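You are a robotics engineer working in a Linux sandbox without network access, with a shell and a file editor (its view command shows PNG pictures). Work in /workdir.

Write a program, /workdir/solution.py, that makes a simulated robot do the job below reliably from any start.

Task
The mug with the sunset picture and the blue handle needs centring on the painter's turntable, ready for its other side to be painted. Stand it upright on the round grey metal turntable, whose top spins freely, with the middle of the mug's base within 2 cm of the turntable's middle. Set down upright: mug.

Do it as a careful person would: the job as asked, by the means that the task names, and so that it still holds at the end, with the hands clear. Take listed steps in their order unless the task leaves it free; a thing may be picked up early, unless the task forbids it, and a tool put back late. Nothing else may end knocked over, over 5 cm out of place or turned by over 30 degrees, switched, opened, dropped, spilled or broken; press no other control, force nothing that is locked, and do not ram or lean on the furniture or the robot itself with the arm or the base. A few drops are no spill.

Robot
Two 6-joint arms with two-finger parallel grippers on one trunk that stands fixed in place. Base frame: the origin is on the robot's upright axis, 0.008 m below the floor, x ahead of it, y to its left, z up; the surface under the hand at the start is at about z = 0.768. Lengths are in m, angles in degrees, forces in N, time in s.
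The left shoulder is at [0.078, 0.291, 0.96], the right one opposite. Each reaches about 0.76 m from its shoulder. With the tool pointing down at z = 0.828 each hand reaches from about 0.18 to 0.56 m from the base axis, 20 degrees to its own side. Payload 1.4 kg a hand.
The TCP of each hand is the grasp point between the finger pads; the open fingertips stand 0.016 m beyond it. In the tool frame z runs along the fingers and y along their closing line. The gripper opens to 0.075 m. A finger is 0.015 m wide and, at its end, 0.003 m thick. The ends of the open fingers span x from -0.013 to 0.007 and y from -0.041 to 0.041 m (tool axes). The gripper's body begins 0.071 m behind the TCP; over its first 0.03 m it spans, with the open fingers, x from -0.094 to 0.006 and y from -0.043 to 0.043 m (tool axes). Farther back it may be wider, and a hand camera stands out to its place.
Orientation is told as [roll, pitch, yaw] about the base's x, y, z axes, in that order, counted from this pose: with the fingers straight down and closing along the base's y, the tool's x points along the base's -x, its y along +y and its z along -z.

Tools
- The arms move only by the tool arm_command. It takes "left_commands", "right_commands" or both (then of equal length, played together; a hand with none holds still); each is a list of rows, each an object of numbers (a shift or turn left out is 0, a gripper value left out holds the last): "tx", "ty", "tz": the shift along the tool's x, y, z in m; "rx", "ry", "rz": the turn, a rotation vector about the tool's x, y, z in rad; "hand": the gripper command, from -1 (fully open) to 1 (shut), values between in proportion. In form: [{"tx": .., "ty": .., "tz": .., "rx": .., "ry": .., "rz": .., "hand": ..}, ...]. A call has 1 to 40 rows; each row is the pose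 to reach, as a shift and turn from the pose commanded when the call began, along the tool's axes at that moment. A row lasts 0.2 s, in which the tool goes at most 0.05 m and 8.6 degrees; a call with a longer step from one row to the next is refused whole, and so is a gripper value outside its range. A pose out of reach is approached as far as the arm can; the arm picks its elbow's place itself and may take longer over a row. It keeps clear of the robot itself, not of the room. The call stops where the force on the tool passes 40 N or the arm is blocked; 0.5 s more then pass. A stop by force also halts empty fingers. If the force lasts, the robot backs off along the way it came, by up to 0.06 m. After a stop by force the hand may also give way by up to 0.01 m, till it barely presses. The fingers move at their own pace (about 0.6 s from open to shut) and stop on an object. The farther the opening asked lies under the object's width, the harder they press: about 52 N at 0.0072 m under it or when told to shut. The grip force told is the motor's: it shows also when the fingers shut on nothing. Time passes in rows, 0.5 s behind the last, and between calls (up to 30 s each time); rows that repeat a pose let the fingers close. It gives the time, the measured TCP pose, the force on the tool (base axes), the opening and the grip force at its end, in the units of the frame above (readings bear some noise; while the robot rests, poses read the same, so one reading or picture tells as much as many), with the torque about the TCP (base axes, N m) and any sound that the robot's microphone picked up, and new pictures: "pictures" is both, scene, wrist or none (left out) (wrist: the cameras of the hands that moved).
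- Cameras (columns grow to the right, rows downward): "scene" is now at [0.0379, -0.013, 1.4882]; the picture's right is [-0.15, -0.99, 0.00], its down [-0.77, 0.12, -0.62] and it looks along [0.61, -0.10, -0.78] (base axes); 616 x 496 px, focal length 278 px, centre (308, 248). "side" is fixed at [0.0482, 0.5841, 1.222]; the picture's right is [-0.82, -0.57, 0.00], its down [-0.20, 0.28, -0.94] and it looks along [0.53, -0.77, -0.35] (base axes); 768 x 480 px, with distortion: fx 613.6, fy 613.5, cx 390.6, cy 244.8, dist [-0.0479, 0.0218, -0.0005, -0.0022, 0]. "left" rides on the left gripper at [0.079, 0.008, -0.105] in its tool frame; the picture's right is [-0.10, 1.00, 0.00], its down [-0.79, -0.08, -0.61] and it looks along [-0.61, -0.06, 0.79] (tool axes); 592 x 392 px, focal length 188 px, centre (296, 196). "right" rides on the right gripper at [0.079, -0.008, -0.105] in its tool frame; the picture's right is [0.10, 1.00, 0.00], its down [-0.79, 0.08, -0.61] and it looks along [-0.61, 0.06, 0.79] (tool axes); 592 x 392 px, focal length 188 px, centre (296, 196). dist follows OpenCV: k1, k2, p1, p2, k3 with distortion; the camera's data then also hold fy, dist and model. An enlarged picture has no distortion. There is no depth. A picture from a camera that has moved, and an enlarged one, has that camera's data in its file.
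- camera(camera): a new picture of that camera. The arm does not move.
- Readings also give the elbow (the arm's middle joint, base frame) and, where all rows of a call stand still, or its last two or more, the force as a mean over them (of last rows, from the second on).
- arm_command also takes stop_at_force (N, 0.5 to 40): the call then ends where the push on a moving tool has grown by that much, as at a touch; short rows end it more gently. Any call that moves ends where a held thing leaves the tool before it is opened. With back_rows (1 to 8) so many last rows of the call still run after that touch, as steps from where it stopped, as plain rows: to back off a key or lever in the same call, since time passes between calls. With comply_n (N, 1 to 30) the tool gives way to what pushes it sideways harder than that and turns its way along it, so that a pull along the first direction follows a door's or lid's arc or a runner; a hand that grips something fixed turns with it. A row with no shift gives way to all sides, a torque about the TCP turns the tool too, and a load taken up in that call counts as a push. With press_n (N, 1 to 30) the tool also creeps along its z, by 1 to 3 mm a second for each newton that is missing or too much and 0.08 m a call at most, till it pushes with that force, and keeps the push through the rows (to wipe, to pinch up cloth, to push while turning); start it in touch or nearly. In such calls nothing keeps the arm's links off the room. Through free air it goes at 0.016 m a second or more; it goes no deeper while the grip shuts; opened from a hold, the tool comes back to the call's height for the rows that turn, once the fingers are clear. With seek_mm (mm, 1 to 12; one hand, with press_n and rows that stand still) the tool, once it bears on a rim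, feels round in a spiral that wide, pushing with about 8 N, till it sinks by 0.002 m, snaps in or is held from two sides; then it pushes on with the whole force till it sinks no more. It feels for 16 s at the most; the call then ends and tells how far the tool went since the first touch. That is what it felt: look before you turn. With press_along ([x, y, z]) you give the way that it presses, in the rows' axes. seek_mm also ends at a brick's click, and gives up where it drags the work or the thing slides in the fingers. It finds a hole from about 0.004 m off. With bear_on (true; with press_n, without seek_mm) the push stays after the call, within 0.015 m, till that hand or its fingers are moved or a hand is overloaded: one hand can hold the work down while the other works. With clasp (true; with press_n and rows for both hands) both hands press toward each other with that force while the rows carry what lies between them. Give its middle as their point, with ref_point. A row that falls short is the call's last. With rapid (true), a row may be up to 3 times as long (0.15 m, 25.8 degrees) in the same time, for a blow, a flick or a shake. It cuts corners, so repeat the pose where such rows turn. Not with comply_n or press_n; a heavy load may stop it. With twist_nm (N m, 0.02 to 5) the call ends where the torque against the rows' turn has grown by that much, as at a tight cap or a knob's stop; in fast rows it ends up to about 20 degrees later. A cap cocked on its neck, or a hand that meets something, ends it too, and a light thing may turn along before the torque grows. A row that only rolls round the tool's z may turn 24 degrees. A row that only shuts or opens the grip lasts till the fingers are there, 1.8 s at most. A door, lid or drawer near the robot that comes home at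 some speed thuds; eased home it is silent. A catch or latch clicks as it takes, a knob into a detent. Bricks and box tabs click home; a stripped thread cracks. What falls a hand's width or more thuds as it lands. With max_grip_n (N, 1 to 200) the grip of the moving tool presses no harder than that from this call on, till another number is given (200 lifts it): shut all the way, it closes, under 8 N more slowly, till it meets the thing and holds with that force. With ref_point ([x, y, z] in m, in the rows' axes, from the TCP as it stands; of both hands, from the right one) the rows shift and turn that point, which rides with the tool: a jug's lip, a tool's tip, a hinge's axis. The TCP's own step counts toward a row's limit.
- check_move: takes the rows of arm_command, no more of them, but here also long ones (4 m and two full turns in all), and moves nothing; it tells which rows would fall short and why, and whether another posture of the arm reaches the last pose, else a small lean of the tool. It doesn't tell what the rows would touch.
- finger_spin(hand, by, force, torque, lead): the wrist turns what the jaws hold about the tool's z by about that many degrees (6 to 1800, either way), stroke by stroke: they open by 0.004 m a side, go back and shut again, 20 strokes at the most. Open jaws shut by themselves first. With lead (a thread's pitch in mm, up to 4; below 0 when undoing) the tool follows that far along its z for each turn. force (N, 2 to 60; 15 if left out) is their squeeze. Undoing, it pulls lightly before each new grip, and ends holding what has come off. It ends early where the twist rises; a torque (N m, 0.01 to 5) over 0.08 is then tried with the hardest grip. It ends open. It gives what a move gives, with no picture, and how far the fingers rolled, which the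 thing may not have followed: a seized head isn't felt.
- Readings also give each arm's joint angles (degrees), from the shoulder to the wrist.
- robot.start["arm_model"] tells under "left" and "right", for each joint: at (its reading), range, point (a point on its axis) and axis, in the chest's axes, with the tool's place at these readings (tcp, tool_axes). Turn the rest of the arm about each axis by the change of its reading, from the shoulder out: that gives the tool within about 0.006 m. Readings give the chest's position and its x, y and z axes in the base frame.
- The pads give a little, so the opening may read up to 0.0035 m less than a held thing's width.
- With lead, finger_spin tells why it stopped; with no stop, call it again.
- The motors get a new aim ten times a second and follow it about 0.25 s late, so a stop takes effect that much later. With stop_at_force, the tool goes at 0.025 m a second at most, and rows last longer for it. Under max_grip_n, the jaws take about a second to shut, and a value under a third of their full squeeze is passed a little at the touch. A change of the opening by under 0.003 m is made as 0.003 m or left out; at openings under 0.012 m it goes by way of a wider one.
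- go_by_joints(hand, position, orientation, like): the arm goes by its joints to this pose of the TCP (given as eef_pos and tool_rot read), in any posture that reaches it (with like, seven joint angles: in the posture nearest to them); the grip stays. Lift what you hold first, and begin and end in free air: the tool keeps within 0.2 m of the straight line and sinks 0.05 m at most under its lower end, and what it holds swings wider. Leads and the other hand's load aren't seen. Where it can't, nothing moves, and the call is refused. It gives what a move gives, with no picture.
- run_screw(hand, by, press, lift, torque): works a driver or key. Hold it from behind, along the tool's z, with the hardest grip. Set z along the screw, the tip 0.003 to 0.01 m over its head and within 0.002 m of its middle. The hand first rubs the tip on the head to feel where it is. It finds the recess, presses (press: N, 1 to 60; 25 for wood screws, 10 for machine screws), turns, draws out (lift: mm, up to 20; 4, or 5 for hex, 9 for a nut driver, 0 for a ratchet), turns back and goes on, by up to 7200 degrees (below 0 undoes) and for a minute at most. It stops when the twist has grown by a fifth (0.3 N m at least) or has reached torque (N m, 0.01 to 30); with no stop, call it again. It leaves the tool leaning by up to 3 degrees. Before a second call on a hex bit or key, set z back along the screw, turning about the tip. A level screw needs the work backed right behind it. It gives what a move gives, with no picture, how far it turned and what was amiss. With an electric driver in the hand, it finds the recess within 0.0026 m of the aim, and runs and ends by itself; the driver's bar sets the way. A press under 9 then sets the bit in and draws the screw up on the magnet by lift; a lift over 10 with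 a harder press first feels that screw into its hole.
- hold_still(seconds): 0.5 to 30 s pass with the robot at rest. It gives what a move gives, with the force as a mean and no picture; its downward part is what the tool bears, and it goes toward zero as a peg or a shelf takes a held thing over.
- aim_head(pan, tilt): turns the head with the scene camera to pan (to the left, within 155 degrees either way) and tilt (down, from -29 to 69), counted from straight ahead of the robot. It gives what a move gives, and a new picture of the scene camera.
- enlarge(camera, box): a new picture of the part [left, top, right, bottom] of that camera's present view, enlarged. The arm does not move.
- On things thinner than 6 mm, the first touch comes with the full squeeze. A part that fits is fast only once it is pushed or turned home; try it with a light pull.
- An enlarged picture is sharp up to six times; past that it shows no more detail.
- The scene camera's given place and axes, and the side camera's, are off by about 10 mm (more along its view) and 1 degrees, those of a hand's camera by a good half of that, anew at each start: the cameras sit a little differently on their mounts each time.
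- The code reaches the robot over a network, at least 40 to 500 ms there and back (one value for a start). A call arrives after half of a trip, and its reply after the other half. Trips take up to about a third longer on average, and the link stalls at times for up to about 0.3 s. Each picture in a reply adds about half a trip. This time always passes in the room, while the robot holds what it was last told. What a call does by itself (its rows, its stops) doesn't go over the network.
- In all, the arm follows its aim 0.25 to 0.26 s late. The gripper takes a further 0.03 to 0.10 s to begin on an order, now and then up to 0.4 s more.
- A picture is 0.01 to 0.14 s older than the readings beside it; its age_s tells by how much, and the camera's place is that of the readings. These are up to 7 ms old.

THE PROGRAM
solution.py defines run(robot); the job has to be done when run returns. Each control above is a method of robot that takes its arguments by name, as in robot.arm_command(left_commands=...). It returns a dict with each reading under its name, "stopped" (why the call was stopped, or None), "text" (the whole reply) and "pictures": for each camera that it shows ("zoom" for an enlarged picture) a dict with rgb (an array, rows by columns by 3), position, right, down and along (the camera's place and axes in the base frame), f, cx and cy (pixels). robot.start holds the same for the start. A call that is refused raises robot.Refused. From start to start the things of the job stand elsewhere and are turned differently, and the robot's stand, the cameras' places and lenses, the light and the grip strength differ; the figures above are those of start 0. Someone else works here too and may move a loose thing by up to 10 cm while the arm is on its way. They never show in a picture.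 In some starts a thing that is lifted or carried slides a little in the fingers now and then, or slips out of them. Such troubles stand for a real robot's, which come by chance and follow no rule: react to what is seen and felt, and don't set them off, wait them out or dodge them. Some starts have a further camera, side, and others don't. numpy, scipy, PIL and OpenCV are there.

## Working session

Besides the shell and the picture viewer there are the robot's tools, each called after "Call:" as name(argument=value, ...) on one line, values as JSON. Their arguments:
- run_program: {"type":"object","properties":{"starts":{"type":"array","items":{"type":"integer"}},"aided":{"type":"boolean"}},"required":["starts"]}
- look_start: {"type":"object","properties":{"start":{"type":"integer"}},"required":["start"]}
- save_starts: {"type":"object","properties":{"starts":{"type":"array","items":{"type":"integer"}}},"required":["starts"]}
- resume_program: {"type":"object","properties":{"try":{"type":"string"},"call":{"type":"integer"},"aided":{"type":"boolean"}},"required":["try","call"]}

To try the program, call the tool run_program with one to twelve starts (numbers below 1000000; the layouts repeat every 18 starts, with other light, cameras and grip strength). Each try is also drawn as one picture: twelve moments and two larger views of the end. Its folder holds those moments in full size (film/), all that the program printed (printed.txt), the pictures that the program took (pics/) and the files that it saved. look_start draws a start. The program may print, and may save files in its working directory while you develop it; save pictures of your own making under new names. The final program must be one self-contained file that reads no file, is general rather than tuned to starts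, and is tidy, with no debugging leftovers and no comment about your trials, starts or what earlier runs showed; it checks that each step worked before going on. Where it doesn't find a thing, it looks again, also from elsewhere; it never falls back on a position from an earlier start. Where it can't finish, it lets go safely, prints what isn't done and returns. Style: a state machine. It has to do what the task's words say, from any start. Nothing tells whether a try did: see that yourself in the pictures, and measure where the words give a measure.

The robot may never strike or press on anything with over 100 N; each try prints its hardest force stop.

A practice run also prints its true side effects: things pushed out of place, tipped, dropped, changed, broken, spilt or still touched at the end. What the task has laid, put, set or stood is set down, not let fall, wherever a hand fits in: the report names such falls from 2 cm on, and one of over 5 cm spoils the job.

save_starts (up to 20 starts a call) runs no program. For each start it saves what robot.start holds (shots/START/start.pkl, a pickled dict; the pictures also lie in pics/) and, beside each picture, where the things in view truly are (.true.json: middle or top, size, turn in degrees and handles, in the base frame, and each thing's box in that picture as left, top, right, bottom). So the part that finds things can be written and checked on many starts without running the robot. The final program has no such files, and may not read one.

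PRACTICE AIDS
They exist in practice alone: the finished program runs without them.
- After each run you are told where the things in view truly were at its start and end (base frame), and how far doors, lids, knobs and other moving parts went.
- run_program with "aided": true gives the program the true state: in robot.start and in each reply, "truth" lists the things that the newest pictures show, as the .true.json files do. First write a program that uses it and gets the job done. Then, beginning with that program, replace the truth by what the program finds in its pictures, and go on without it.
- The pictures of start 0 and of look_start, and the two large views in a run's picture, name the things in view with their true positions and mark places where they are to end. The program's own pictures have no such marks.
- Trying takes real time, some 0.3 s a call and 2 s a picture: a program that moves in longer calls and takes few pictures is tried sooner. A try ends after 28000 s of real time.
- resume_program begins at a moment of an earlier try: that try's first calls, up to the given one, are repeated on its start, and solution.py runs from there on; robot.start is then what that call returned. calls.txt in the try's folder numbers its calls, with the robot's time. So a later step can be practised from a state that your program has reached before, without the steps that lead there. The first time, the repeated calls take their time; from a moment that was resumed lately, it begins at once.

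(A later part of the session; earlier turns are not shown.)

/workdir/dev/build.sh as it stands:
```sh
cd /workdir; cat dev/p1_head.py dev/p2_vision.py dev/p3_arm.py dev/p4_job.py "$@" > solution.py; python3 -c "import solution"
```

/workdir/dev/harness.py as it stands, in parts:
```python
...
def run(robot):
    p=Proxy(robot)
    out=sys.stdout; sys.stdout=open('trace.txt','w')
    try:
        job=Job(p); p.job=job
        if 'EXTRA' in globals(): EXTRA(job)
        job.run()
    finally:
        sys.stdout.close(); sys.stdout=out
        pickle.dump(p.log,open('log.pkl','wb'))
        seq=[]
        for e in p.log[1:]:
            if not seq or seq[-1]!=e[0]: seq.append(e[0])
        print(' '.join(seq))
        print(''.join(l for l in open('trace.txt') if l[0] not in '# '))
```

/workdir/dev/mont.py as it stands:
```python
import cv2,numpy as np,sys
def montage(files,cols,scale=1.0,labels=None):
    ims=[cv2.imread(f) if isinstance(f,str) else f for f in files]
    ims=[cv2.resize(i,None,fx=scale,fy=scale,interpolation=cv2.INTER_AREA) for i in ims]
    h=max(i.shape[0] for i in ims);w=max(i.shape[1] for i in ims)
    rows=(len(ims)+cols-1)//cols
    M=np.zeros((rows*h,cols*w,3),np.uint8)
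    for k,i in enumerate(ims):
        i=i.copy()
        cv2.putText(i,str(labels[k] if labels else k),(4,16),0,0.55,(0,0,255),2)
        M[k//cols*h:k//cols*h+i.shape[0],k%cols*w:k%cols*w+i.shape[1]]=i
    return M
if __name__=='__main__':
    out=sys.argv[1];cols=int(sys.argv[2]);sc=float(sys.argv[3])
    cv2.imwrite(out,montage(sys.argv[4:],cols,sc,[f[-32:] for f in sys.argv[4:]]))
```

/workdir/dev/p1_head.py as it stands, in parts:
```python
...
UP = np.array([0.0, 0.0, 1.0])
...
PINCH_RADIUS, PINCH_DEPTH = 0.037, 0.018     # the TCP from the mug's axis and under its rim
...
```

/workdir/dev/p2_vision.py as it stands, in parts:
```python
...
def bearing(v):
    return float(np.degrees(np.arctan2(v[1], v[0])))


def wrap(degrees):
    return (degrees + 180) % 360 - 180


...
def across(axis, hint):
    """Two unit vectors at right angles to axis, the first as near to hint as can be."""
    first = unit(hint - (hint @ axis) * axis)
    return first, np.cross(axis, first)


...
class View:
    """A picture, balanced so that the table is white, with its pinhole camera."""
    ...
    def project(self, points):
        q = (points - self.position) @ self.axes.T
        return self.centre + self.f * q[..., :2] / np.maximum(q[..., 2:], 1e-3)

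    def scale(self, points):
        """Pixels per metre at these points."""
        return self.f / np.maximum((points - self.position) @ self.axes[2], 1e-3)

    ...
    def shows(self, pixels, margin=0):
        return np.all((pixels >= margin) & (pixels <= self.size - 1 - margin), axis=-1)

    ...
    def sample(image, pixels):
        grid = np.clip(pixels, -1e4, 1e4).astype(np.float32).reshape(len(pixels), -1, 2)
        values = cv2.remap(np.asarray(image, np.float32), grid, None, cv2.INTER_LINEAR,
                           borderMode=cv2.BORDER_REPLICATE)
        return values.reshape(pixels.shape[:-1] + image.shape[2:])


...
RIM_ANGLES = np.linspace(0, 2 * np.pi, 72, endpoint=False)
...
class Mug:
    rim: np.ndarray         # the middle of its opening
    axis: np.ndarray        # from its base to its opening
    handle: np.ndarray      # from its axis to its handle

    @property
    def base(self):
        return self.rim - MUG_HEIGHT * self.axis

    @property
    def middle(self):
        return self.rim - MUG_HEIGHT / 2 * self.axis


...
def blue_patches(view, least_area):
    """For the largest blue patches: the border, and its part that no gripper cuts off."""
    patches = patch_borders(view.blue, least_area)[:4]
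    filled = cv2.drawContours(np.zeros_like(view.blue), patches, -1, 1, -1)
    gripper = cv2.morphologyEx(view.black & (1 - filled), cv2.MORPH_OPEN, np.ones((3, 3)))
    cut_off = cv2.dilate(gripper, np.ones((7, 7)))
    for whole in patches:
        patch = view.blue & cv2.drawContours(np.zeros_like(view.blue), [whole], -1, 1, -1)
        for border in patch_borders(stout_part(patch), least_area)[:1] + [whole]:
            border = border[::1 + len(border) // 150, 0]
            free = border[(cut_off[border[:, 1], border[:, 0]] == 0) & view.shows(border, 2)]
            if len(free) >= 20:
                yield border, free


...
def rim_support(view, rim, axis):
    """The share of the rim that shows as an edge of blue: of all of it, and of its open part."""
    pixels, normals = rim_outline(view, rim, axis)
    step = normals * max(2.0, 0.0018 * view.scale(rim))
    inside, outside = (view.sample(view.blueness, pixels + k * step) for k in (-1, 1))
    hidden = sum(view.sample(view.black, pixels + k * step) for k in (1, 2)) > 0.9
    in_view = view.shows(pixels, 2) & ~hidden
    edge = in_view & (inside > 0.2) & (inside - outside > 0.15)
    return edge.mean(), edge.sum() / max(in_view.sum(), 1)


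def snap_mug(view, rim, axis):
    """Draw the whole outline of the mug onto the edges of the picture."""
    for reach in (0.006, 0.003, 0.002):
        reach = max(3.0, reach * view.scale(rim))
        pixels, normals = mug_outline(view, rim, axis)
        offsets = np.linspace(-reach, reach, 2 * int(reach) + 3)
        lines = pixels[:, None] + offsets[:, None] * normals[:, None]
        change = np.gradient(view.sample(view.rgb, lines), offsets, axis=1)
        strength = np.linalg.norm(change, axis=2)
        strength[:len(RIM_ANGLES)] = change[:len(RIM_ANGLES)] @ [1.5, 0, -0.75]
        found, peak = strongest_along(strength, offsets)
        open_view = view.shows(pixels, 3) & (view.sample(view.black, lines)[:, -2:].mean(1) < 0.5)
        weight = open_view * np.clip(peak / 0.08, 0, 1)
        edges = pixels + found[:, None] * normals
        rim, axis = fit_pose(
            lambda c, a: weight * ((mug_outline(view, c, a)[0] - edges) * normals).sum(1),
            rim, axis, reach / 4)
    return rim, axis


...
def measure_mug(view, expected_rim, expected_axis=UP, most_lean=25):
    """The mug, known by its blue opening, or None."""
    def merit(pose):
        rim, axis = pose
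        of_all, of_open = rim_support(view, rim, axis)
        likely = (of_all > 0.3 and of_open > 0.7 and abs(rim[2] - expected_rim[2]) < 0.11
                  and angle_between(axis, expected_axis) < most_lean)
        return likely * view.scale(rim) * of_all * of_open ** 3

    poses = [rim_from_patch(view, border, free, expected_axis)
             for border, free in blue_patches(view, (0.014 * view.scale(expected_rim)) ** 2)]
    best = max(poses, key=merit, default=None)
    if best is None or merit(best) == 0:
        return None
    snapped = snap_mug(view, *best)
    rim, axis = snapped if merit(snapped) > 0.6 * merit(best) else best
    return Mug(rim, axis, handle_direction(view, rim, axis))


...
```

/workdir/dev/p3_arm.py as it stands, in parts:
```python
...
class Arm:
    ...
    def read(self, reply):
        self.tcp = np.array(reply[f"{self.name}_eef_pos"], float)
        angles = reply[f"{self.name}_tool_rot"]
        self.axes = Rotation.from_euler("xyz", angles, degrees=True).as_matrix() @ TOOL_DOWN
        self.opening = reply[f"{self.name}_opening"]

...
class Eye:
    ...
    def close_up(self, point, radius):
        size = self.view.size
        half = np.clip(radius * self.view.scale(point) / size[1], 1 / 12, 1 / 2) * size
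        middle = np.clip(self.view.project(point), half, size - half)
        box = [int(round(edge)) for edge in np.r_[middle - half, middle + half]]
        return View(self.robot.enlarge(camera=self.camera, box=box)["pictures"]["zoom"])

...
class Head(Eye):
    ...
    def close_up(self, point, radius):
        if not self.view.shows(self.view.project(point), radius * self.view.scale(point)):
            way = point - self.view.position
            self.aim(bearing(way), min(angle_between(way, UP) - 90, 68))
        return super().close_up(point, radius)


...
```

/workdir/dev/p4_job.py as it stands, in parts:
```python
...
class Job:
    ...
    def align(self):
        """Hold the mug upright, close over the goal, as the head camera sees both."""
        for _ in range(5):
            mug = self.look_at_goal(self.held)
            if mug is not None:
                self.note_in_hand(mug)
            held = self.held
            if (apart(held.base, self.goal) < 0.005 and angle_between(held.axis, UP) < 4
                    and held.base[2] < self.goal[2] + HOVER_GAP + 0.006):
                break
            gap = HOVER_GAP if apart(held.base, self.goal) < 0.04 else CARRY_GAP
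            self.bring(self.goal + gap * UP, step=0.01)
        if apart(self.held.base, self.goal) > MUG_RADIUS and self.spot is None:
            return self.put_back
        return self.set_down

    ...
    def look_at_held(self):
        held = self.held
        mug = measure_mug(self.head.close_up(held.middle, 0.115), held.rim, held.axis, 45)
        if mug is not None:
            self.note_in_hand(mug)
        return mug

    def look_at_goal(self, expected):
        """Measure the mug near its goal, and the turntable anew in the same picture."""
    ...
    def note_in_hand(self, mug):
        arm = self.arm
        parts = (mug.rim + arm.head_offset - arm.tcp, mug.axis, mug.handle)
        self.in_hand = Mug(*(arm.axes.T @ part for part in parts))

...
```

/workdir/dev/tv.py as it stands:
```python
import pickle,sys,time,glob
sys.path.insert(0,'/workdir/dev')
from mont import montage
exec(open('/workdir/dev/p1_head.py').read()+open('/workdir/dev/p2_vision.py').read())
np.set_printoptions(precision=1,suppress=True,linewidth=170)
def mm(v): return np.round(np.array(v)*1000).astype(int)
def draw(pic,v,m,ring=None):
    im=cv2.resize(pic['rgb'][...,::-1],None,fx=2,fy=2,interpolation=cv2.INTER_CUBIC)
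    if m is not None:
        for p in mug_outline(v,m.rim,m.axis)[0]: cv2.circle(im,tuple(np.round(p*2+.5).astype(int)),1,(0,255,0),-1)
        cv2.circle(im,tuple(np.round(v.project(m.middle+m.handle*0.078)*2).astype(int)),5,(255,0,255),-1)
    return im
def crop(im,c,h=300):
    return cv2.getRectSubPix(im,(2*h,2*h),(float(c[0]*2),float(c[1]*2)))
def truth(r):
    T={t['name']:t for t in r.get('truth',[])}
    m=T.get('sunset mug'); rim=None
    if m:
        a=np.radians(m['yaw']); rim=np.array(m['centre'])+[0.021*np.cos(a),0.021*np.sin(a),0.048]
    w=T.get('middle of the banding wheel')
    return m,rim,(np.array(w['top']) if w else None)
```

```bash
cd /workdir && cat > dev/t8.py <<'EOF'
exec(open('/workdir/dev/tv.py').read())
ims=[];ms=[]
for a in sys.argv[1:]:
    run,idx=a.split(':'); L=pickle.load(open(f'runs/{run}/log.pkl','rb'))
    for i in map(int,idx.split(',')):
        tag,name,kw,r=L[i]; pic=list(r['pictures'].values())[0]; v=View(pic); m,rim,top=truth(r)
        g=measure_mug(v,rim,UP,45); c=v.project(rim-0.02*UP)
        print(a,i,None if g is None else (mm(g.rim-rim),np.degrees(g.axis[:2]),rim_support(v,g.rim,g.axis)))
        ims.append(crop(draw(pic,v,g),c))
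        k=cv2.resize(np.dstack([v.blue*255,v.black*128,v.black*128]).astype(np.uint8),None,fx=2,fy=2)
        for n,(b,f) in enumerate(blue_patches(v,(0.014*v.scale(rim))**2)):
            for p in f: cv2.circle(k,tuple(int(x) for x in p*2),2,[(0,255,0),(0,0,255)][n%2],-1)
        ms.append(crop(k,c))
cv2.imwrite('dev/m1.png',montage(ims+ms,len(ims),min(0.8,2.6/len(ims))))
EOF
python3 dev/t8.py 009_start12:27,86,136 009_start10:33,57
```

```text
009_start12:27,86,136 27 (array([  61,  -12, -102]), array([20.4, -3.7]), (np.float64(0.7083333333333334), np.float64(0.7846153846153846)))
009_start12:27,86,136 86 None
009_start12:27,86,136 136 None
009_start10:33,57 33 None
009_start10:33,57 57 None
```

View /workdir/dev/m1.png

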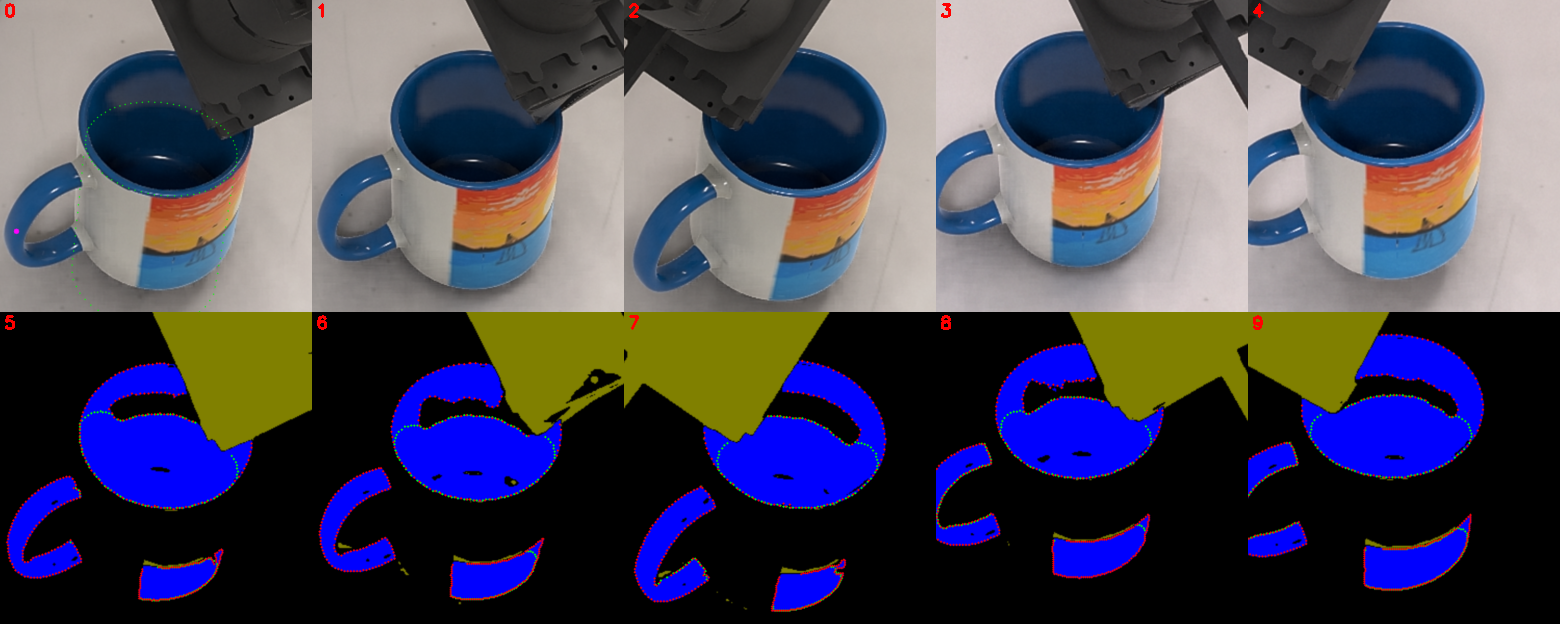

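```bash
cd /workdir && python3 - <<'EOF'
exec(open('/workdir/dev/tv.py').read())
for run,i,in (('009_start12',86),('009_start10',57)):
    L=pickle.load(open(f'runs/{run}/log.pkl','rb')); r=L[i][3]; v=View(r['pictures']['zoom']); m,rim,top=truth(r)
    c=v.project(rim).astype(int)
    print(np.round(v.blueness[c[1]-90:c[1]+10:4,c[0]+10]*100)); print(np.round(v.grey[c[1]-90:c[1]+10:4,c[0]+10]*100))
    print(np.percentile(v.blueness[v.black>0],[1,10,50,90,99])*100)
EOF
```

```text
[-2. -2. -1. 35. 51. 71. 52. 37. 33. 32. 31. 29. 26. 26. 25. 25. 33. 61. 73. 74. 77. 77. 77. 76. 75.]
[90. 90. 92. 33. 29. 25. 29. 34. 35. 35. 35. 34. 33. 33. 33. 33. 29. 21. 19. 19. 18. 18. 17. 16. 17.]
[-2.3 -1.1  0.1  2.1 13. ]
[80. 80. 80. 79. 79. 67. 43. 30. 27. 25. 25. 25. 29. 45. 73. 74. 73. 73. 77. 75. 76. 76. 76. 76. 74.]
[21. 21. 21. 21. 20. 22. 26. 30. 32. 32. 32. 32. 30. 24. 18. 18. 18. 17. 16. 17. 17. 16. 16. 16. 15.]
[-0.9 -0.2  1.1  3.3 12.1]
```

```bash
cd /workdir && python3 - <<'EOF'
s=open('dev/p2_vision.py').read()
s=s.replace('''            border = border[::1 + len(border) // 150, 0]
            free = border[(cut_off[border[:, 1], border[:, 0]] == 0) & view.shows(border, 2)]
''','''            hull = cv2.drawContours(np.zeros_like(patch), [cv2.convexHull(border)], -1, 1, 4)
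            border = border[::1 + len(border) // 200, 0]
            free = border[(hull > cut_off)[border[:, 1], border[:, 0]] & view.shows(border, 2)]
''')
s=s.replace('''"""For the largest blue patches: the border, and its part that no gripper cuts off."""''','''"""For the largest blue patches: the border, and its convex part that no gripper cuts off."""''')
s=s.replace('''    edge = in_view & (inside > 0.2) & (inside - outside > 0.15)
''','''    edge = in_view & (inside > 0.2) & (outside < 0.15) & (inside - outside > 0.15)
''')
s=s.replace('''    best = max(poses, key=merit, default=None)
    if best is None or merit(best) == 0:
''','''    best = max(poses + [snap_mug(view, expected_rim, expected_axis)], key=merit)
    if merit(best) == 0:
''')
open('dev/p2_vision.py','w').write(s)
EOF
python3 dev/t8.py 009_start12:27,86,136 009_start10:33,57
cat > dev/t5.py <<'EOF'
# regression: measure_mug on every logged close-up / hand picture; prints outliers only
exec(open('/workdir/dev/tv.py').read())
import os
from multiprocessing import Pool
cv2.setNumThreads(1)
def one(run):
    out=[]; n=0; sup=[]
    if not os.path.exists(f'{run}/log.pkl'): return out,n,sup
    L=pickle.load(open(f'{run}/log.pkl','rb')); ref={}; rng=np.random.default_rng(0)
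    for i,(tag,name,kw,r) in enumerate(L):
        m,rim,top=truth(r)
        if m is None or tag in('start','shot') or m['tilt']>12: continue
        for cam,pic in r['pictures'].items():
            if cam in('scene','side') or kw.get('camera','scene')!='scene': continue
            v=View(pic)
            if not v.shows(v.project(rim),60): continue
            g=measure_mug(v,rim+rng.normal(0,0.02,3),UP,45); n+=1
            if g is None: out.append('%s:%d %s %s None'%(run[5:],i,tag,cam)); continue
            e=g.middle-rim+0.048*UP; ref.setdefault(cam,e); s=rim_support(v,g.rim,g.axis); sup.append(s); h=wrap(bearing(g.handle)-m['yaw']-180)
            if np.linalg.norm(e-ref[cam])>0.009 or s[1]<0.85 or abs(h)>15:
                out.append('%s:%d %s %s %s %s tilt %d h %d %s'%(run[5:],i,tag,cam,mm(e-ref[cam]),np.degrees(g.axis[:2]),m['tilt'],h,np.round(100*np.array(s))))
    return out,n,sup
with Pool(os.cpu_count()) as p: R=p.map(one,sum((sorted(glob.glob('runs/'+a)) for a in sys.argv[1:]),[]))
for o,n,s in R:
    for l in o: print(l)
S=np.array(sum((r[2] for r in R),[])); print(sum(r[1] for r in R),'pictures; support percentiles',np.percentile(S*100,[0,1,5,50],axis=0).T)
EOF
nproc; time python3 dev/t5.py '00[6-9]*'
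```

```text
009_start12:27,86,136 27 (array([ 9, -4, -3]), array([-0.4,  0.3]), (np.float64(0.75), np.float64(0.9818181818181818)))
009_start12:27,86,136 86 (array([12, -3, -2]), array([3.2, 2.1]), (np.float64(0.8055555555555556), np.float64(1.0)))
009_start12:27,86,136 136 (array([10, -6, -3]), array([-0.1, -0.6]), (np.float64(0.7361111111111112), np.float64(0.9814814814814815)))
009_start10:33,57 33 (array([12,  7, 15]), array([0.2, 0.3]), (np.float64(0.7638888888888888), np.float64(1.0)))
009_start10:33,57 57 (array([11,  6, 16]), array([0.6, 0.3]), (np.float64(0.7777777777777778), np.float64(0.9824561403508771)))
2
008_start0:32 set_down zoom [-14   0  13] [2.2 0.9] tilt 1 h 1 [ 78. 100.]
008_start0:37 survey zoom [-14  -1  14] [ 2.  -0.2] tilt 0 h 4 [100. 100.]
008_start0:38 survey zoom [-14  -1  14] [ 2.  -0.1] tilt 0 h 5 [100. 100.]
008_start0:40 inspect zoom [-14  -1  13] [ 2.1 -0.2] tilt 0 h 4 [100. 100.]
008_start7:27 align zoom [  4   2 -10] [-0.1  0.6] tilt 1 h 1 [75. 84.]
008_start7:30 align zoom [ 3  2 -9] [0.6 0.1] tilt 1 h 0 [75. 83.]
008_start7:33 set_down zoom [ 1  2 -8] [0.4 0.1] tilt 1 h 0 [74. 83.]
009_start11:10 approach left [0 3 0] [-1.7  1.4] tilt 0 h 44 [ 74. 100.]
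398 pictures; support percentiles [[ 52.8  62.5  68.1  88.9]
 [ 82.8  88.7  93.2 100. ]]
real	0m33.925s
user	1m5.323s
sys	0m0.866s
```

```bash
cd /workdir && python3 dev/t8.py 008_start0:4,37 008_start7:27 009_start11:10; grep -n "measure_" runs/008_start0/trace.txt; python3 - <<'EOF'
import pickle
L=pickle.load(open('/workdir/runs/008_start0/log.pkl','rb'))
for i,(t,n,k,r) in enumerate(L):
    if n!='arm_command': print(i,t,n,k)
EOF
```

```text
008_start0:4,37 4 (array([11, 10,  3]), array([-0.3, -1.2]), (np.float64(1.0), np.float64(1.0)))
008_start0:4,37 37 (array([ 8, 13,  7]), array([ 0. , -0.5]), (np.float64(1.0), np.float64(1.0)))
008_start7:27 27 (array([  4, -10, -19]), array([-0.1,  0.6]), (np.float64(0.75), np.float64(0.84375)))
009_start11:10 10 (array([-2,  4, -5]), array([-1.6,  1.4]), (np.float64(0.7361111111111112), np.float64(1.0)))
3:    measure_mug base [427 -139 771] lean [-0.3 -1.2] h93
4:    measure_wheel [565 148 837]
9:    measure_mug base [416 -178 789] lean [-0.4  5.3] h87
10:    measure_mug base [427 -139 771] lean [-0.3 -1.1] h93
14:    measure_mug base [412 -176 788] lean [-0.1  5.3] h88
18:    measure_mug base [428 -139 770] lean [-0.4 -1.2] h93
20:    measure_mug base [428 -139 770] lean [-0.3 -1.2] h93
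24:    measure_mug base [428 -147 801] lean [0.5 1.7] h87
26:    measure_mug base [481 -38 870] lean [-0.6  1.1] h101
30:    measure_wheel [565 148 837]
31:    measure_mug base [559 144 879] lean [-0.9  1.1] h121
33:    measure_wheel [565 148 837]
34:    measure_mug base [562 148 855] lean [0.4 0.2] h125
38:    measure_wheel [565 148 837]
39:    measure_mug base [554 145 844] lean [2.3 0.9] h121
43:    measure_mug base [565 148 837] lean [ 0.  -0.5] h125
44:    measure_wheel [565 148 837]
45:    measure_wheel [565 148 837]
46:    measure_mug base [553 146 846] lean [ 2.  -0.2] h124
0 start start {}
3 survey aim_head {'pan': 0, 'tilt': 52}
4 survey enlarge {'camera': 'scene', 'box': [306, 243, 411, 327]}
5 survey enlarge {'camera': 'scene', 'box': [205, 200, 311, 285]}
8 approach enlarge {'camera': 'scene', 'box': [311, 239, 427, 332]}
14 straddle enlarge {'camera': 'scene', 'box': [295, 235, 421, 336]}
16 straddle enlarge {'camera': 'scene', 'box': [295, 235, 421, 336]}
20 lift enlarge {'camera': 'scene', 'box': [307, 236, 414, 322]}
22 carry enlarge {'camera': 'scene', 'box': [265, 204, 374, 292]}
26 align enlarge {'camera': 'scene', 'box': [200, 187, 312, 277]}
28 align enlarge {'camera': 'scene', 'box': [200, 187, 312, 277]}
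32 set_down enlarge {'camera': 'scene', 'box': [200, 187, 312, 277]}
36 survey aim_head {'pan': 0, 'tilt': 52}
37 survey enlarge {'camera': 'scene', 'box': [205, 188, 307, 271]}
38 survey enlarge {'camera': 'scene', 'box': [205, 200, 312, 286]}
39 inspect hold_still {'seconds': 2}
40 inspect enlarge {'camera': 'scene', 'box': [200, 187, 312, 277]}
```

View /workdir/dev/m1.png

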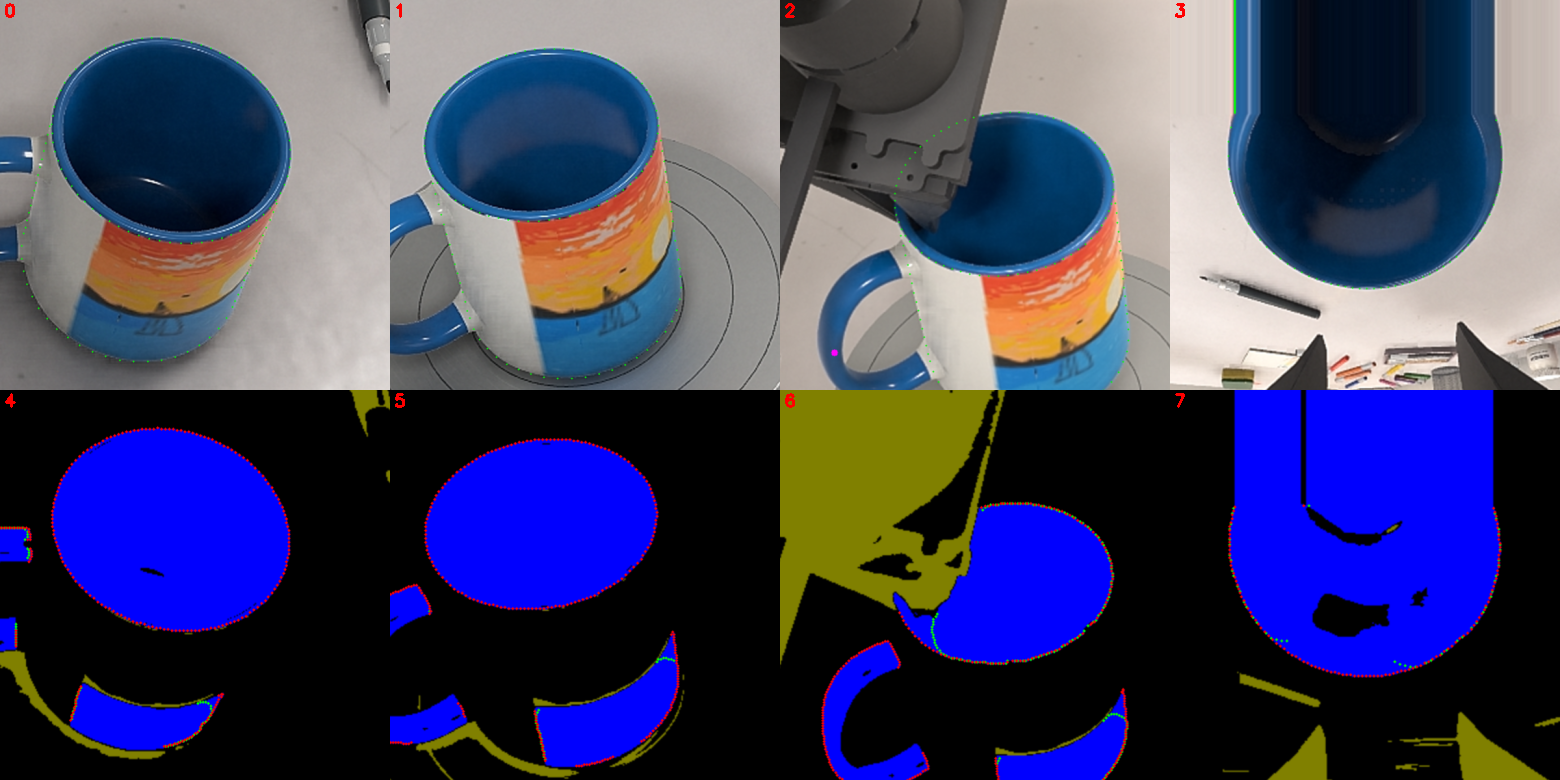

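```bash
cd /workdir && python3 - <<'EOF'
s=open('dev/p2_vision.py').read()
s=s.replace('''    """Draw the whole outline of the mug onto the edges of the picture."""
''','''    """Draw the whole outline of the mug onto the edges of the picture."""
    unlined = cv2.morphologyEx(view.rgb, cv2.MORPH_CLOSE, np.ones((5, 5)))
''')
s=s.replace('''        change = np.gradient(view.sample(view.rgb, lines), offsets, axis=1)
        strength = np.linalg.norm(change, axis=2)
        strength[:len(RIM_ANGLES)] = change[:len(RIM_ANGLES)] @ [1.5, 0, -0.75]
''','''        at_rim = np.gradient(view.sample(view.rgb, lines[:len(RIM_ANGLES)]), offsets, axis=1)
        at_body = np.gradient(view.sample(unlined, lines[len(RIM_ANGLES):]), offsets, axis=1)
        strength = np.r_[at_rim @ [1.5, 0, -0.75], np.linalg.norm(at_body, axis=2)]
''')
s=s.replace("of_open > 0.7 and","of_open > 0.65 and")
open('dev/p2_vision.py','w').write(s)
s=open('dev/p4_job.py').read()
s=s.replace('''            mug = self.look_at_goal(self.held)
            if mug is not None:
                self.note_in_hand(mug)
            held = self.held
''','''            self.update_held(self.look_at_goal(self.held))
            held = self.held
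''')
s=s.replace('''        mug = self.look_at_goal(self.held)
        if mug is None or self.set_downs >= 3:
            return self.release
        self.note_in_hand(mug)
''','''        mug = self.update_held(self.look_at_goal(self.held))
        if mug is None or self.set_downs >= 3:
            return self.release
''')
s=s.replace('''        mug = measure_mug(self.head.close_up(held.middle, 0.115), held.rim, held.axis, 45)
        if mug is not None:
            self.note_in_hand(mug)
        return mug
''','''        view = self.head.close_up(held.middle, 0.115)
        return self.update_held(measure_mug(view, held.rim, held.axis, 45))
''')
s=s.replace('''    @property
    def held(self):
''','''    def update_held(self, mug):
        """Take over a sighting of the held mug if it has the fingers on its wall, else None."""
        if mug is None:
            return None
        fingers = self.arm.tcp - self.arm.head_offset - (mug.rim - PINCH_DEPTH * mug.axis)
        if np.linalg.norm(fingers - PINCH_RADIUS * across(mug.axis, fingers)[0]) > 0.03:
            return None
        self.note_in_hand(mug)
        return mug

    @property
    def held(self):
''')
open('dev/p4_job.py','w').write(s)
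s=open('dev/harness.py').read()
s=s.replace('''        print(' '.join(seq))
''','''        print(' '.join(seq).replace('survey approach straddle close lift carry align set_down release withdraw','[cycle]').replace('survey plan approach straddle close lift carry align set_down release withdraw','[relay]'),'| None:',sum('measure_' in l and 'None' in l for l in open('trace.txt')))
''').replace("print(''.join(l for l in open('trace.txt') if l[0] not in '# '))","print(''.join(l[:90].strip()+'\\n' for l in open('trace.txt') if l[0] not in '# '),end='')")
open('dev/harness.py','w').write(s)
EOF
python3 dev/t5.py '00[6-9]*'; sh dev/build.sh dev/harness.py; ls runs/009_start10; du -sh runs
```

```text
008_start7:27 align zoom [ 3  3 -9] [-0.1  0.6] tilt 1 h 1 [75. 84.]
008_start7:30 align zoom [ 3  2 -9] [0.5 0.1] tilt 1 h 0 [75. 83.]
008_start7:33 set_down zoom [ 2  2 -9] [ 0. -0.] tilt 1 h 0 [74. 82.]
008_start7:40 survey zoom [ 2  2 -9] [1.  1.1] tilt 0 h 3 [100. 100.]
009_start11:10 approach left [0 3 0] [-1.7  1.4] tilt 0 h 44 [ 74. 100.]
398 pictures; support percentiles [[ 52.8  62.5  68.1  88.9]
 [ 81.5  88.7  93.1 100. ]]
calls.txt
film
film.png
log.pkl
pics
printed.txt
solution.py
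trace.txt
1.1G	runs
```

Call:
run_program(starts=[18,19,20,21,22,23,24,25,26,27,28,29], aided=true)

```text
start 18: the program ran to its end; ended at 66 s after 52 calls; force stops 0; side effects: mug tipped; mug was dropped, not set down; sunset mug was let fall 7 cm into its place; picture: runs/010_start18/film.png
truly, at the start (base frame, m): sunset mug middle [0.416, -0.13, 0.803], turned -91.0 degrees; middle of the banding wheel top [0.557, 0.134, 0.817], turned -91.0 degrees; wheel head middle [0.557, 0.134, 0.81], turned to -0.0 degrees (shut 0.0, open 360.0); banding wheel middle [0.557, 0.134, 0.775], turned -91.0 degrees; black paint marker middle [0.556, -0.266, 0.761], turned -91.0 degrees
truly, at the end (base frame, m): sunset mug middle [0.526, -0.005, 0.786], turned -54.0 degrees; middle of the banding wheel top [0.557, 0.134, 0.817], turned -91.0 degrees; black paint marker middle [0.556, -0.266, 0.761], turned -91.0 degrees
truly, parts that move: wheel head turns from 0 (shut) to 360 (open) degrees: -0 at the start, -0 to -0 on the way, -0 at the end; nib of the black marker slides from 0 (shut) to 3 (open) mm: -0 at the start, -0 to -0 on the way, -0 at the end
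survey approach straddle close lift carry release withdraw survey | None: 9
carry was interrupted: stopped in row 8 (left hand): the held thing left the tool; the com
Not done: the mug is not centred on the turntable, as an upright sunset mug could not be f

start 19: the program ran to its end; ended at 106 s after 70 calls; force stops 0; side effects: none; picture: runs/010_start19/film.png
truly, at the start (base frame, m): sunset mug middle [0.398, -0.07, 0.806], turned -88.0 degrees; middle of the banding wheel top [0.593, 0.087, 0.82], turned -88.0 degrees; wheel head middle [0.593, 0.087, 0.813], turned to -0.0 degrees (shut 0.0, open 360.0); banding wheel middle [0.593, 0.087, 0.778], turned -88.0 degrees; black paint marker middle [0.612, -0.313, 0.764], turned -88.0 degrees
truly, at the end (base frame, m): sunset mug middle [0.581, 0.101, 0.868], turned -58.0 degrees; middle of the banding wheel top [0.593, 0.087, 0.82], turned -81.0 degrees
truly, parts that move: wheel head turns from 0 (shut) to 360 (open) degrees: -0 at the start, -0 to 7.4 on the way, 7.4 at the end; nib of the black marker slides from 0 (shut) to 3 (open) mm: -0 at the start, -0 to -0 on the way, -0 at the end
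survey approach straddle close lift carry release withdraw [cycle] survey inspect | None: 0
carry was interrupted: stopped in row 5 (left hand): the held thing left the tool; the com
Done: the mug stands on the turntable, 3 mm from its middle.

start 20: the program ran to its end; ended at 111 s after 76 calls; force stops 0; side effects: none; picture: runs/010_start20/film.png
truly, at the start (base frame, m): sunset mug middle [0.536, -0.1, 0.806], turned -91.0 degrees; middle of the banding wheel top [0.615, 0.108, 0.82], turned -91.0 degrees; wheel head middle [0.615, 0.108, 0.814], turned to -0.0 degrees (shut 0.0, open 360.0); banding wheel middle [0.615, 0.108, 0.778], turned -91.0 degrees
truly, at the end (base frame, m): sunset mug middle [0.601, 0.127, 0.868], turned -57.0 degrees; middle of the banding wheel top [0.615, 0.108, 0.82], turned -94.0 degrees
truly, parts that move: wheel head turns from 0 (shut) to 360 (open) degrees: -0 at the start, -3.6 to -0 on the way, -3.6 at the end; nib of the black marker slides from 0 (shut) to 3 (open) mm: -0 at the start, -0 to -0 on the way, -0 at the end
survey approach straddle close lift carry release withdraw [cycle] survey inspect | None: 0
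carry was interrupted: stopped in row 5 (left hand): the held thing left the tool; the com
Done: the mug stands on the turntable, 3 mm from its middle.

start 21: the program ran to its end; ended at 49 s after 40 calls; force stops 0; side effects: none; picture: runs/010_start21/film.png
truly, at the start (base frame, m): sunset mug middle [0.426, -0.155, 0.815], turned -92.0 degrees; middle of the banding wheel top [0.557, 0.066, 0.829], turned -92.0 degrees; wheel head middle [0.557, 0.066, 0.823], turned to -0.0 degrees (shut 0.0, open 360.0); banding wheel middle [0.557, 0.066, 0.787], turned -92.0 degrees; black paint marker middle [0.549, -0.334, 0.774], turned -92.0 degrees
truly, at the end (base frame, m): sunset mug middle [0.546, 0.086, 0.877], turned -69.0 degrees; middle of the banding wheel top [0.557, 0.066, 0.829], turned -90.0 degrees; black paint marker middle [0.549, -0.334, 0.774], turned -92.0 degrees
truly, parts that move: wheel head turns from 0 (shut) to 360 (open) degrees: -0 at the start, -0 to 1.8 on the way, 1.8 at the end; nib of the black marker slides from 0 (shut) to 3 (open) mm: -0 at the start, -0 to -0 on the way, -0 at the end
[cycle] survey inspect | None: 0
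Done: the mug stands on the turntable, 4 mm from its middle.

start 22: the program ran to its end; ended at 70 s after 51 calls; force stops 0; side effects: none; picture: runs/010_start22/film.png
truly, at the start (base frame, m): sunset mug middle [0.495, -0.129, 0.801], turned -94.0 degrees; middle of the banding wheel top [0.574, 0.098, 0.815], turned -94.0 degrees; wheel head middle [0.574, 0.098, 0.808], turned to -0.0 degrees (shut 0.0, open 360.0); black paint marker middle [0.557, -0.302, 0.759], turned -94.0 degrees; banding wheel middle [0.574, 0.098, 0.773], turned -94.0 degrees
truly, at the end (base frame, m): sunset mug middle [0.558, 0.114, 0.863], turned -51.0 degrees; middle of the banding wheel top [0.574, 0.098, 0.815], turned -91.0 degrees; black paint marker middle [0.557, -0.302, 0.759], turned -94.0 degrees
truly, parts that move: wheel head turns from 0 (shut) to 360 (open) degrees: -0 at the start, -0 to 2.5 on the way, 2.5 at the end; nib of the black marker slides from 0 (shut) to 3 (open) mm: -0 at the start, -0 to -0 on the way, -0 at the end
[cycle] survey inspect | None: 0
Done: the mug stands on the turntable, 4 mm from its middle.

start 23: the program ran to its end; ended at 55 s after 42 calls; force stops 0; side effects: none; picture: runs/010_start23/film.png
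truly, at the start (base frame, m): sunset mug middle [0.497, -0.153, 0.816], turned -94.0 degrees; middle of the banding wheel top [0.628, 0.09, 0.83], turned -94.0 degrees; wheel head middle [0.628, 0.09, 0.824], turned to -0.0 degrees (shut 0.0, open 360.0); banding wheel middle [0.628, 0.09, 0.788], turned -94.0 degrees
truly, at the end (base frame, m): sunset mug middle [0.618, 0.108, 0.878], turned -63.0 degrees; middle of the banding wheel top [0.628, 0.09, 0.83], turned -88.0 degrees
truly, parts that move: wheel head turns from 0 (shut) to 360 (open) degrees: -0 at the start, -0 to 5.8 on the way, 5.8 at the end; nib of the black marker slides from 0 (shut) to 3 (open) mm: -0 at the start, -0 to -0 on the way, -0 at the end
[cycle] survey inspect | None: 0
Done: the mug stands on the turntable, 1 mm from its middle.

start 24: the program ran to its end; ended at 46 s after 39 calls; force stops 0; side effects: none; picture: runs/010_start24/film.png
truly, at the start (base frame, m): sunset mug middle [0.536, -0.002, 0.813], turned -85.0 degrees; middle of the banding wheel top [0.576, 0.168, 0.827], turned -85.0 degrees; wheel head middle [0.576, 0.168, 0.821], turned to -0.0 degrees (shut 0.0, open 360.0); banding wheel middle [0.576, 0.168, 0.785], turned -85.0 degrees
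truly, at the end (base frame, m): sunset mug middle [0.563, 0.187, 0.875], turned -56.0 degrees; middle of the banding wheel top [0.576, 0.168, 0.827], turned -77.0 degrees
truly, parts that move: wheel head turns from 0 (shut) to 360 (open) degrees: -0 at the start, -0 to 8.5 on the way, 8.5 at the end
[cycle] survey inspect | None: 0
Done: the mug stands on the turntable, 2 mm from its middle.

start 25: the program ran to its end; ended at 64 s after 50 calls; force stops 0; side effects: none; picture: runs/010_start25/film.png
truly, at the start (base frame, m): sunset mug middle [0.377, -0.165, 0.815], turned -90.0 degrees; middle of the banding wheel top [0.553, 0.107, 0.829], turned -90.0 degrees; wheel head middle [0.553, 0.107, 0.823], turned to -0.0 degrees (shut 0.0, open 360.0); banding wheel middle [0.553, 0.107, 0.787], turned -90.0 degrees; black paint marker middle [0.558, -0.293, 0.773], turned -90.0 degrees
truly, at the end (base frame, m): sunset mug middle [0.536, 0.12, 0.877], turned -48.0 degrees; middle of the banding wheel top [0.553, 0.107, 0.829], turned -89.0 degrees; black paint marker middle [0.558, -0.293, 0.773], turned -90.0 degrees
truly, parts that move: wheel head turns from 0 (shut) to 360 (open) degrees: -0 at the start, -0 to 3.2 on the way, 1.4 at the end; nib of the black marker slides from 0 (shut) to 3 (open) mm: -0 at the start, -0 to -0 on the way, -0 at the end
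[cycle] survey inspect | None: 0
Done: the mug stands on the turntable, 4 mm from its middle.

start 26: the program ran to its end; ended at 59 s after 45 calls; force stops 0; side effects: none; picture: runs/010_start26/film.png
truly, at the start (base frame, m): sunset mug middle [0.469, -0.183, 0.804], turned -88.0 degrees; middle of the banding wheel top [0.542, 0.128, 0.818], turned -88.0 degrees; wheel head middle [0.542, 0.128, 0.812], turned to -0.0 degrees (shut 0.0, open 360.0); banding wheel middle [0.542, 0.128, 0.776], turned -88.0 degrees
truly, at the end (base frame, m): sunset mug middle [0.523, 0.142, 0.866], turned -43.0 degrees; middle of the banding wheel top [0.542, 0.128, 0.818], turned -85.0 degrees
truly, parts that move: wheel head turns from 0 (shut) to 360 (open) degrees: -0 at the start, -0 to 2.8 on the way, 2.6 at the end; nib of the black marker slides from 0 (shut) to 3 (open) mm: -0 at the start, -0 to -0 on the way, -0 at the end
[cycle] survey inspect | None: 0
Done: the mug stands on the turntable, 4 mm from its middle.

start 27: the program ran to its end; ended at 54 s after 46 calls; force stops 0; side effects: none; picture: runs/010_start27/film.png
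truly, at the start (base frame, m): sunset mug middle [0.479, -0.135, 0.803], turned -89.0 degrees; middle of the banding wheel top [0.606, 0.156, 0.817], turned -89.0 degrees; wheel head middle [0.606, 0.156, 0.81], turned to -0.0 degrees (shut 0.0, open 360.0); banding wheel middle [0.606, 0.156, 0.775], turned -89.0 degrees
truly, at the end (base frame, m): sunset mug middle [0.591, 0.178, 0.865], turned -53.0 degrees; middle of the banding wheel top [0.606, 0.156, 0.817], turned -94.0 degrees
truly, parts that move: wheel head turns from 0 (shut) to 360 (open) degrees: -0 at the start, -4.7 to -0 on the way, -4.7 at the end; nib of the black marker slides from 0 (shut) to 3 (open) mm: -0 at the start, -0 to -0 on the way, -0 at the end
[cycle] survey inspect | None: 0
Done: the mug stands on the turntable, 5 mm from its middle.

start 28: the program ran to its end; ended at 62 s after 48 calls; force stops 0; side effects: none; picture: runs/010_start28/film.png
truly, at the start (base frame, m): sunset mug middle [0.581, -0.083, 0.809], turned -85.0 degrees; middle of the banding wheel top [0.594, 0.18, 0.823], turned -85.0 degrees; wheel head middle [0.594, 0.18, 0.817], turned to -0.0 degrees (shut 0.0, open 360.0); banding wheel middle [0.594, 0.18, 0.781], turned -85.0 degrees
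truly, at the end (base frame, m): sunset mug middle [0.578, 0.199, 0.871], turned -58.0 degrees; middle of the banding wheel top [0.594, 0.18, 0.823], turned -82.0 degrees
truly, parts that move: wheel head turns from 0 (shut) to 360 (open) degrees: -0 at the start, -0 to 3 on the way, 3 at the end; nib of the black marker slides from 0 (shut) to 3 (open) mm: -0 at the start, -0 to -0 on the way, -0 at the end
[cycle] survey inspect | None: 0
Done: the mug stands on the turntable, 5 mm from its middle.

start 29: the program ran to its end; ended at 75 s after 47 calls; force stops 0; side effects: none; picture: runs/010_start29/film.png
truly, at the start (base frame, m): sunset mug middle [0.541, -0.06, 0.815], turned -83.0 degrees; middle of the banding wheel top [0.532, 0.16, 0.829], turned -83.0 degrees; wheel head middle [0.532, 0.16, 0.823], turned to -0.0 degrees (shut 0.0, open 360.0); banding wheel middle [0.532, 0.16, 0.787], turned -83.0 degrees; black paint marker middle [0.587, -0.236, 0.774], turned -83.0 degrees
truly, at the end (base frame, m): sunset mug middle [0.52, 0.18, 0.877], turned -61.0 degrees; middle of the banding wheel top [0.532, 0.16, 0.829], turned -77.0 degrees; wheel head middle [0.532, 0.16, 0.823], turned to 6.3 degrees (shut 0.0, open 360.0)
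truly, parts that move: wheel head turns from 0 (shut) to 360 (open) degrees: -0 at the start, -0 to 6.3 on the way, 6.3 at the end; nib of the black marker slides from 0 (shut) to 3 (open) mm: -0 at the start, -0 to -0 on the way, -0 at the end
[cycle] survey inspect | None: 0
Done: the mug stands on the turntable, 2 mm from its middle.
```

```bash
cd /workdir && for s in 18 19 20; do echo == $s; grep -B7 -A2 "carry was" runs/010_start$s/trace.txt | cut -c1-150; done; python3 - <<'EOF'
import pickle,numpy as np
for run in ('010_start18','010_start19','010_start20','009_start10','009_start12'):
    L=pickle.load(open(f'/workdir/runs/{run}/log.pkl','rb'))
    for i,(t,n,k,r) in enumerate(L):
        if r.get('stopped'):
            rows=list(k.values())[0]; print(run,len(rows),np.round([1000*np.linalg.norm([x['tx'],x['ty'],x['tz']]) for x in rows]), r['t']-L[i-1][3]['t'])
            if run=='010_start18': print(r['text'][:1500]); print(r['truth'][0])
EOF
```

```text
== 18
#15 straddle/move l t21 [436 -139 852] [ -5 -32 -46] o45.0 | mug [416 -151 755] y-91 t0 w-91 
    measure_mug base [433 -151 750] lean [-0.3 -1. ] h87
#17 straddle/move l t22 [436 -139 850] [ -5 -32 -46] o45.0 | mug [416 -151 755] y-91 t0 w-91 
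#18 close/grip l t23 [438 -138 850] [ -5 -32 -47] o6.4 | mug [415 -153 755] y-91 t2 w-91 
#19 lift/move l t24 [441 -141 883] [ -4 -33 -47] o4.6 | mug [419 -158 762] y-84 t1 w-91 
    measure_mug base [435 -155 759] lean [ 0.1 -2.2] h95
#21 carry/move l t27 [493 -44 979] [ -6 -40 -35] o0.0 | mug [538 -22 738] y-54 t90 w-91 stopped in row 8 (left hand): the held thing left the tool; th
carry was interrupted: stopped in row 8 (left hand): the held thing left the tool; the commanded pose is now the measured one
#22 release/grip l t29 [493 -44 980] [ -6 -40 -35] o45.0 | mug [538 -22 738] y-54 t90 w-91 
#23 withdraw/move l t31 [492 -43 1039] [ -6 -40 -35] o45.0 | mug [538 -22 738] y-54 t90 w-91 
== 19
#21 straddle/move l t31 [423 -79 856] [  3 -36 -48] o45.0 | mug [399 -91 758] y-88 t0 w-88 
#22 straddle/move l t32 [422 -77 849] [  3 -36 -48] o45.0 | mug [399 -91 758] y-88 t0 w-88 
#23 close/grip l t34 [422 -76 849] [  3 -36 -48] o6.5 | mug [399 -91 758] y-88 t1 w-88 
#24 lift/move l t35 [422 -72 857] [  3 -35 -48] o6.5 | mug [396 -86 764] y-88 t2 w-88 
#25 lift/move l t37 [425 -75 876] [  4 -37 -48] o6.5 | mug [400 -90 783] y-88 t0 w-88 
    measure_mug base [401 -88 766] lean [1.  1.1] h93
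#27 carry/move l t40 [474 -40 956] [  4 -41 -42] o0.0 | mug [460 -60 758] y-78 t0 w-88 stopped in row 5 (left hand): the held thing left the tool; the
carry was interrupted: stopped in row 5 (left hand): the held thing left the tool; the commanded pose is now the measured one
#28 release/grip l t42 [474 -40 956] [  4 -41 -43] o45.0 | mug [460 -60 758] y-78 t0 w-88 
#29 withdraw/move l t44 [473 -39 1011] [  4 -41 -43] o45.0 | mug [460 -60 758] y-78 t0 w-88 
== 20
#21 straddle/move l t29 [559 -89 836] [  0 -42 -38] o45.1 | mug [536 -121 758] y-91 t0 w-91 
#22 close/grip l t30 [559 -88 836] [  1 -42 -38] o7.8 | mug [534 -122 759] y-93 t1 w-91 
#23 lift/move l t32 [559 -87 848] [  1 -41 -38] o7.8 | mug [532 -120 769] y-93 t1 w-91 
#24 lift/move l t34 [558 -87 853] [  1 -41 -38] o7.6 | mug [531 -119 774] y-93 t1 w-91 
#25 lift/move l t35 [560 -89 865] [  1 -42 -39] o7.6 | mug [534 -122 785] y-94 t1 w-91 
    measure_mug base [545 -106 794] lean [-1.4 -1.3] h86
#27 carry/move l t38 [586 -50 972] [ -2 -48 -33] o0.0 | mug [585 -74 758] y-74 t0 w-91 stopped in row 5 (left hand): the held thing left the tool; the
carry was interrupted: stopped in row 5 (left hand): the held thing left the tool; the commanded pose is now the measured one
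#28 release/grip l t40 [586 -50 972] [ -2 -48 -33] o45.1 | mug [585 -74 758] y-74 t0 w-91 
#29 withdraw/move l t42 [568 -42 1027] [ -2 -48 -33] o45.1 | mug [585 -74 758] y-74 t0 w-91 Traceback (most recent call last):
  File "<stdin>", line 6, in <module>
KeyError: 't'
```

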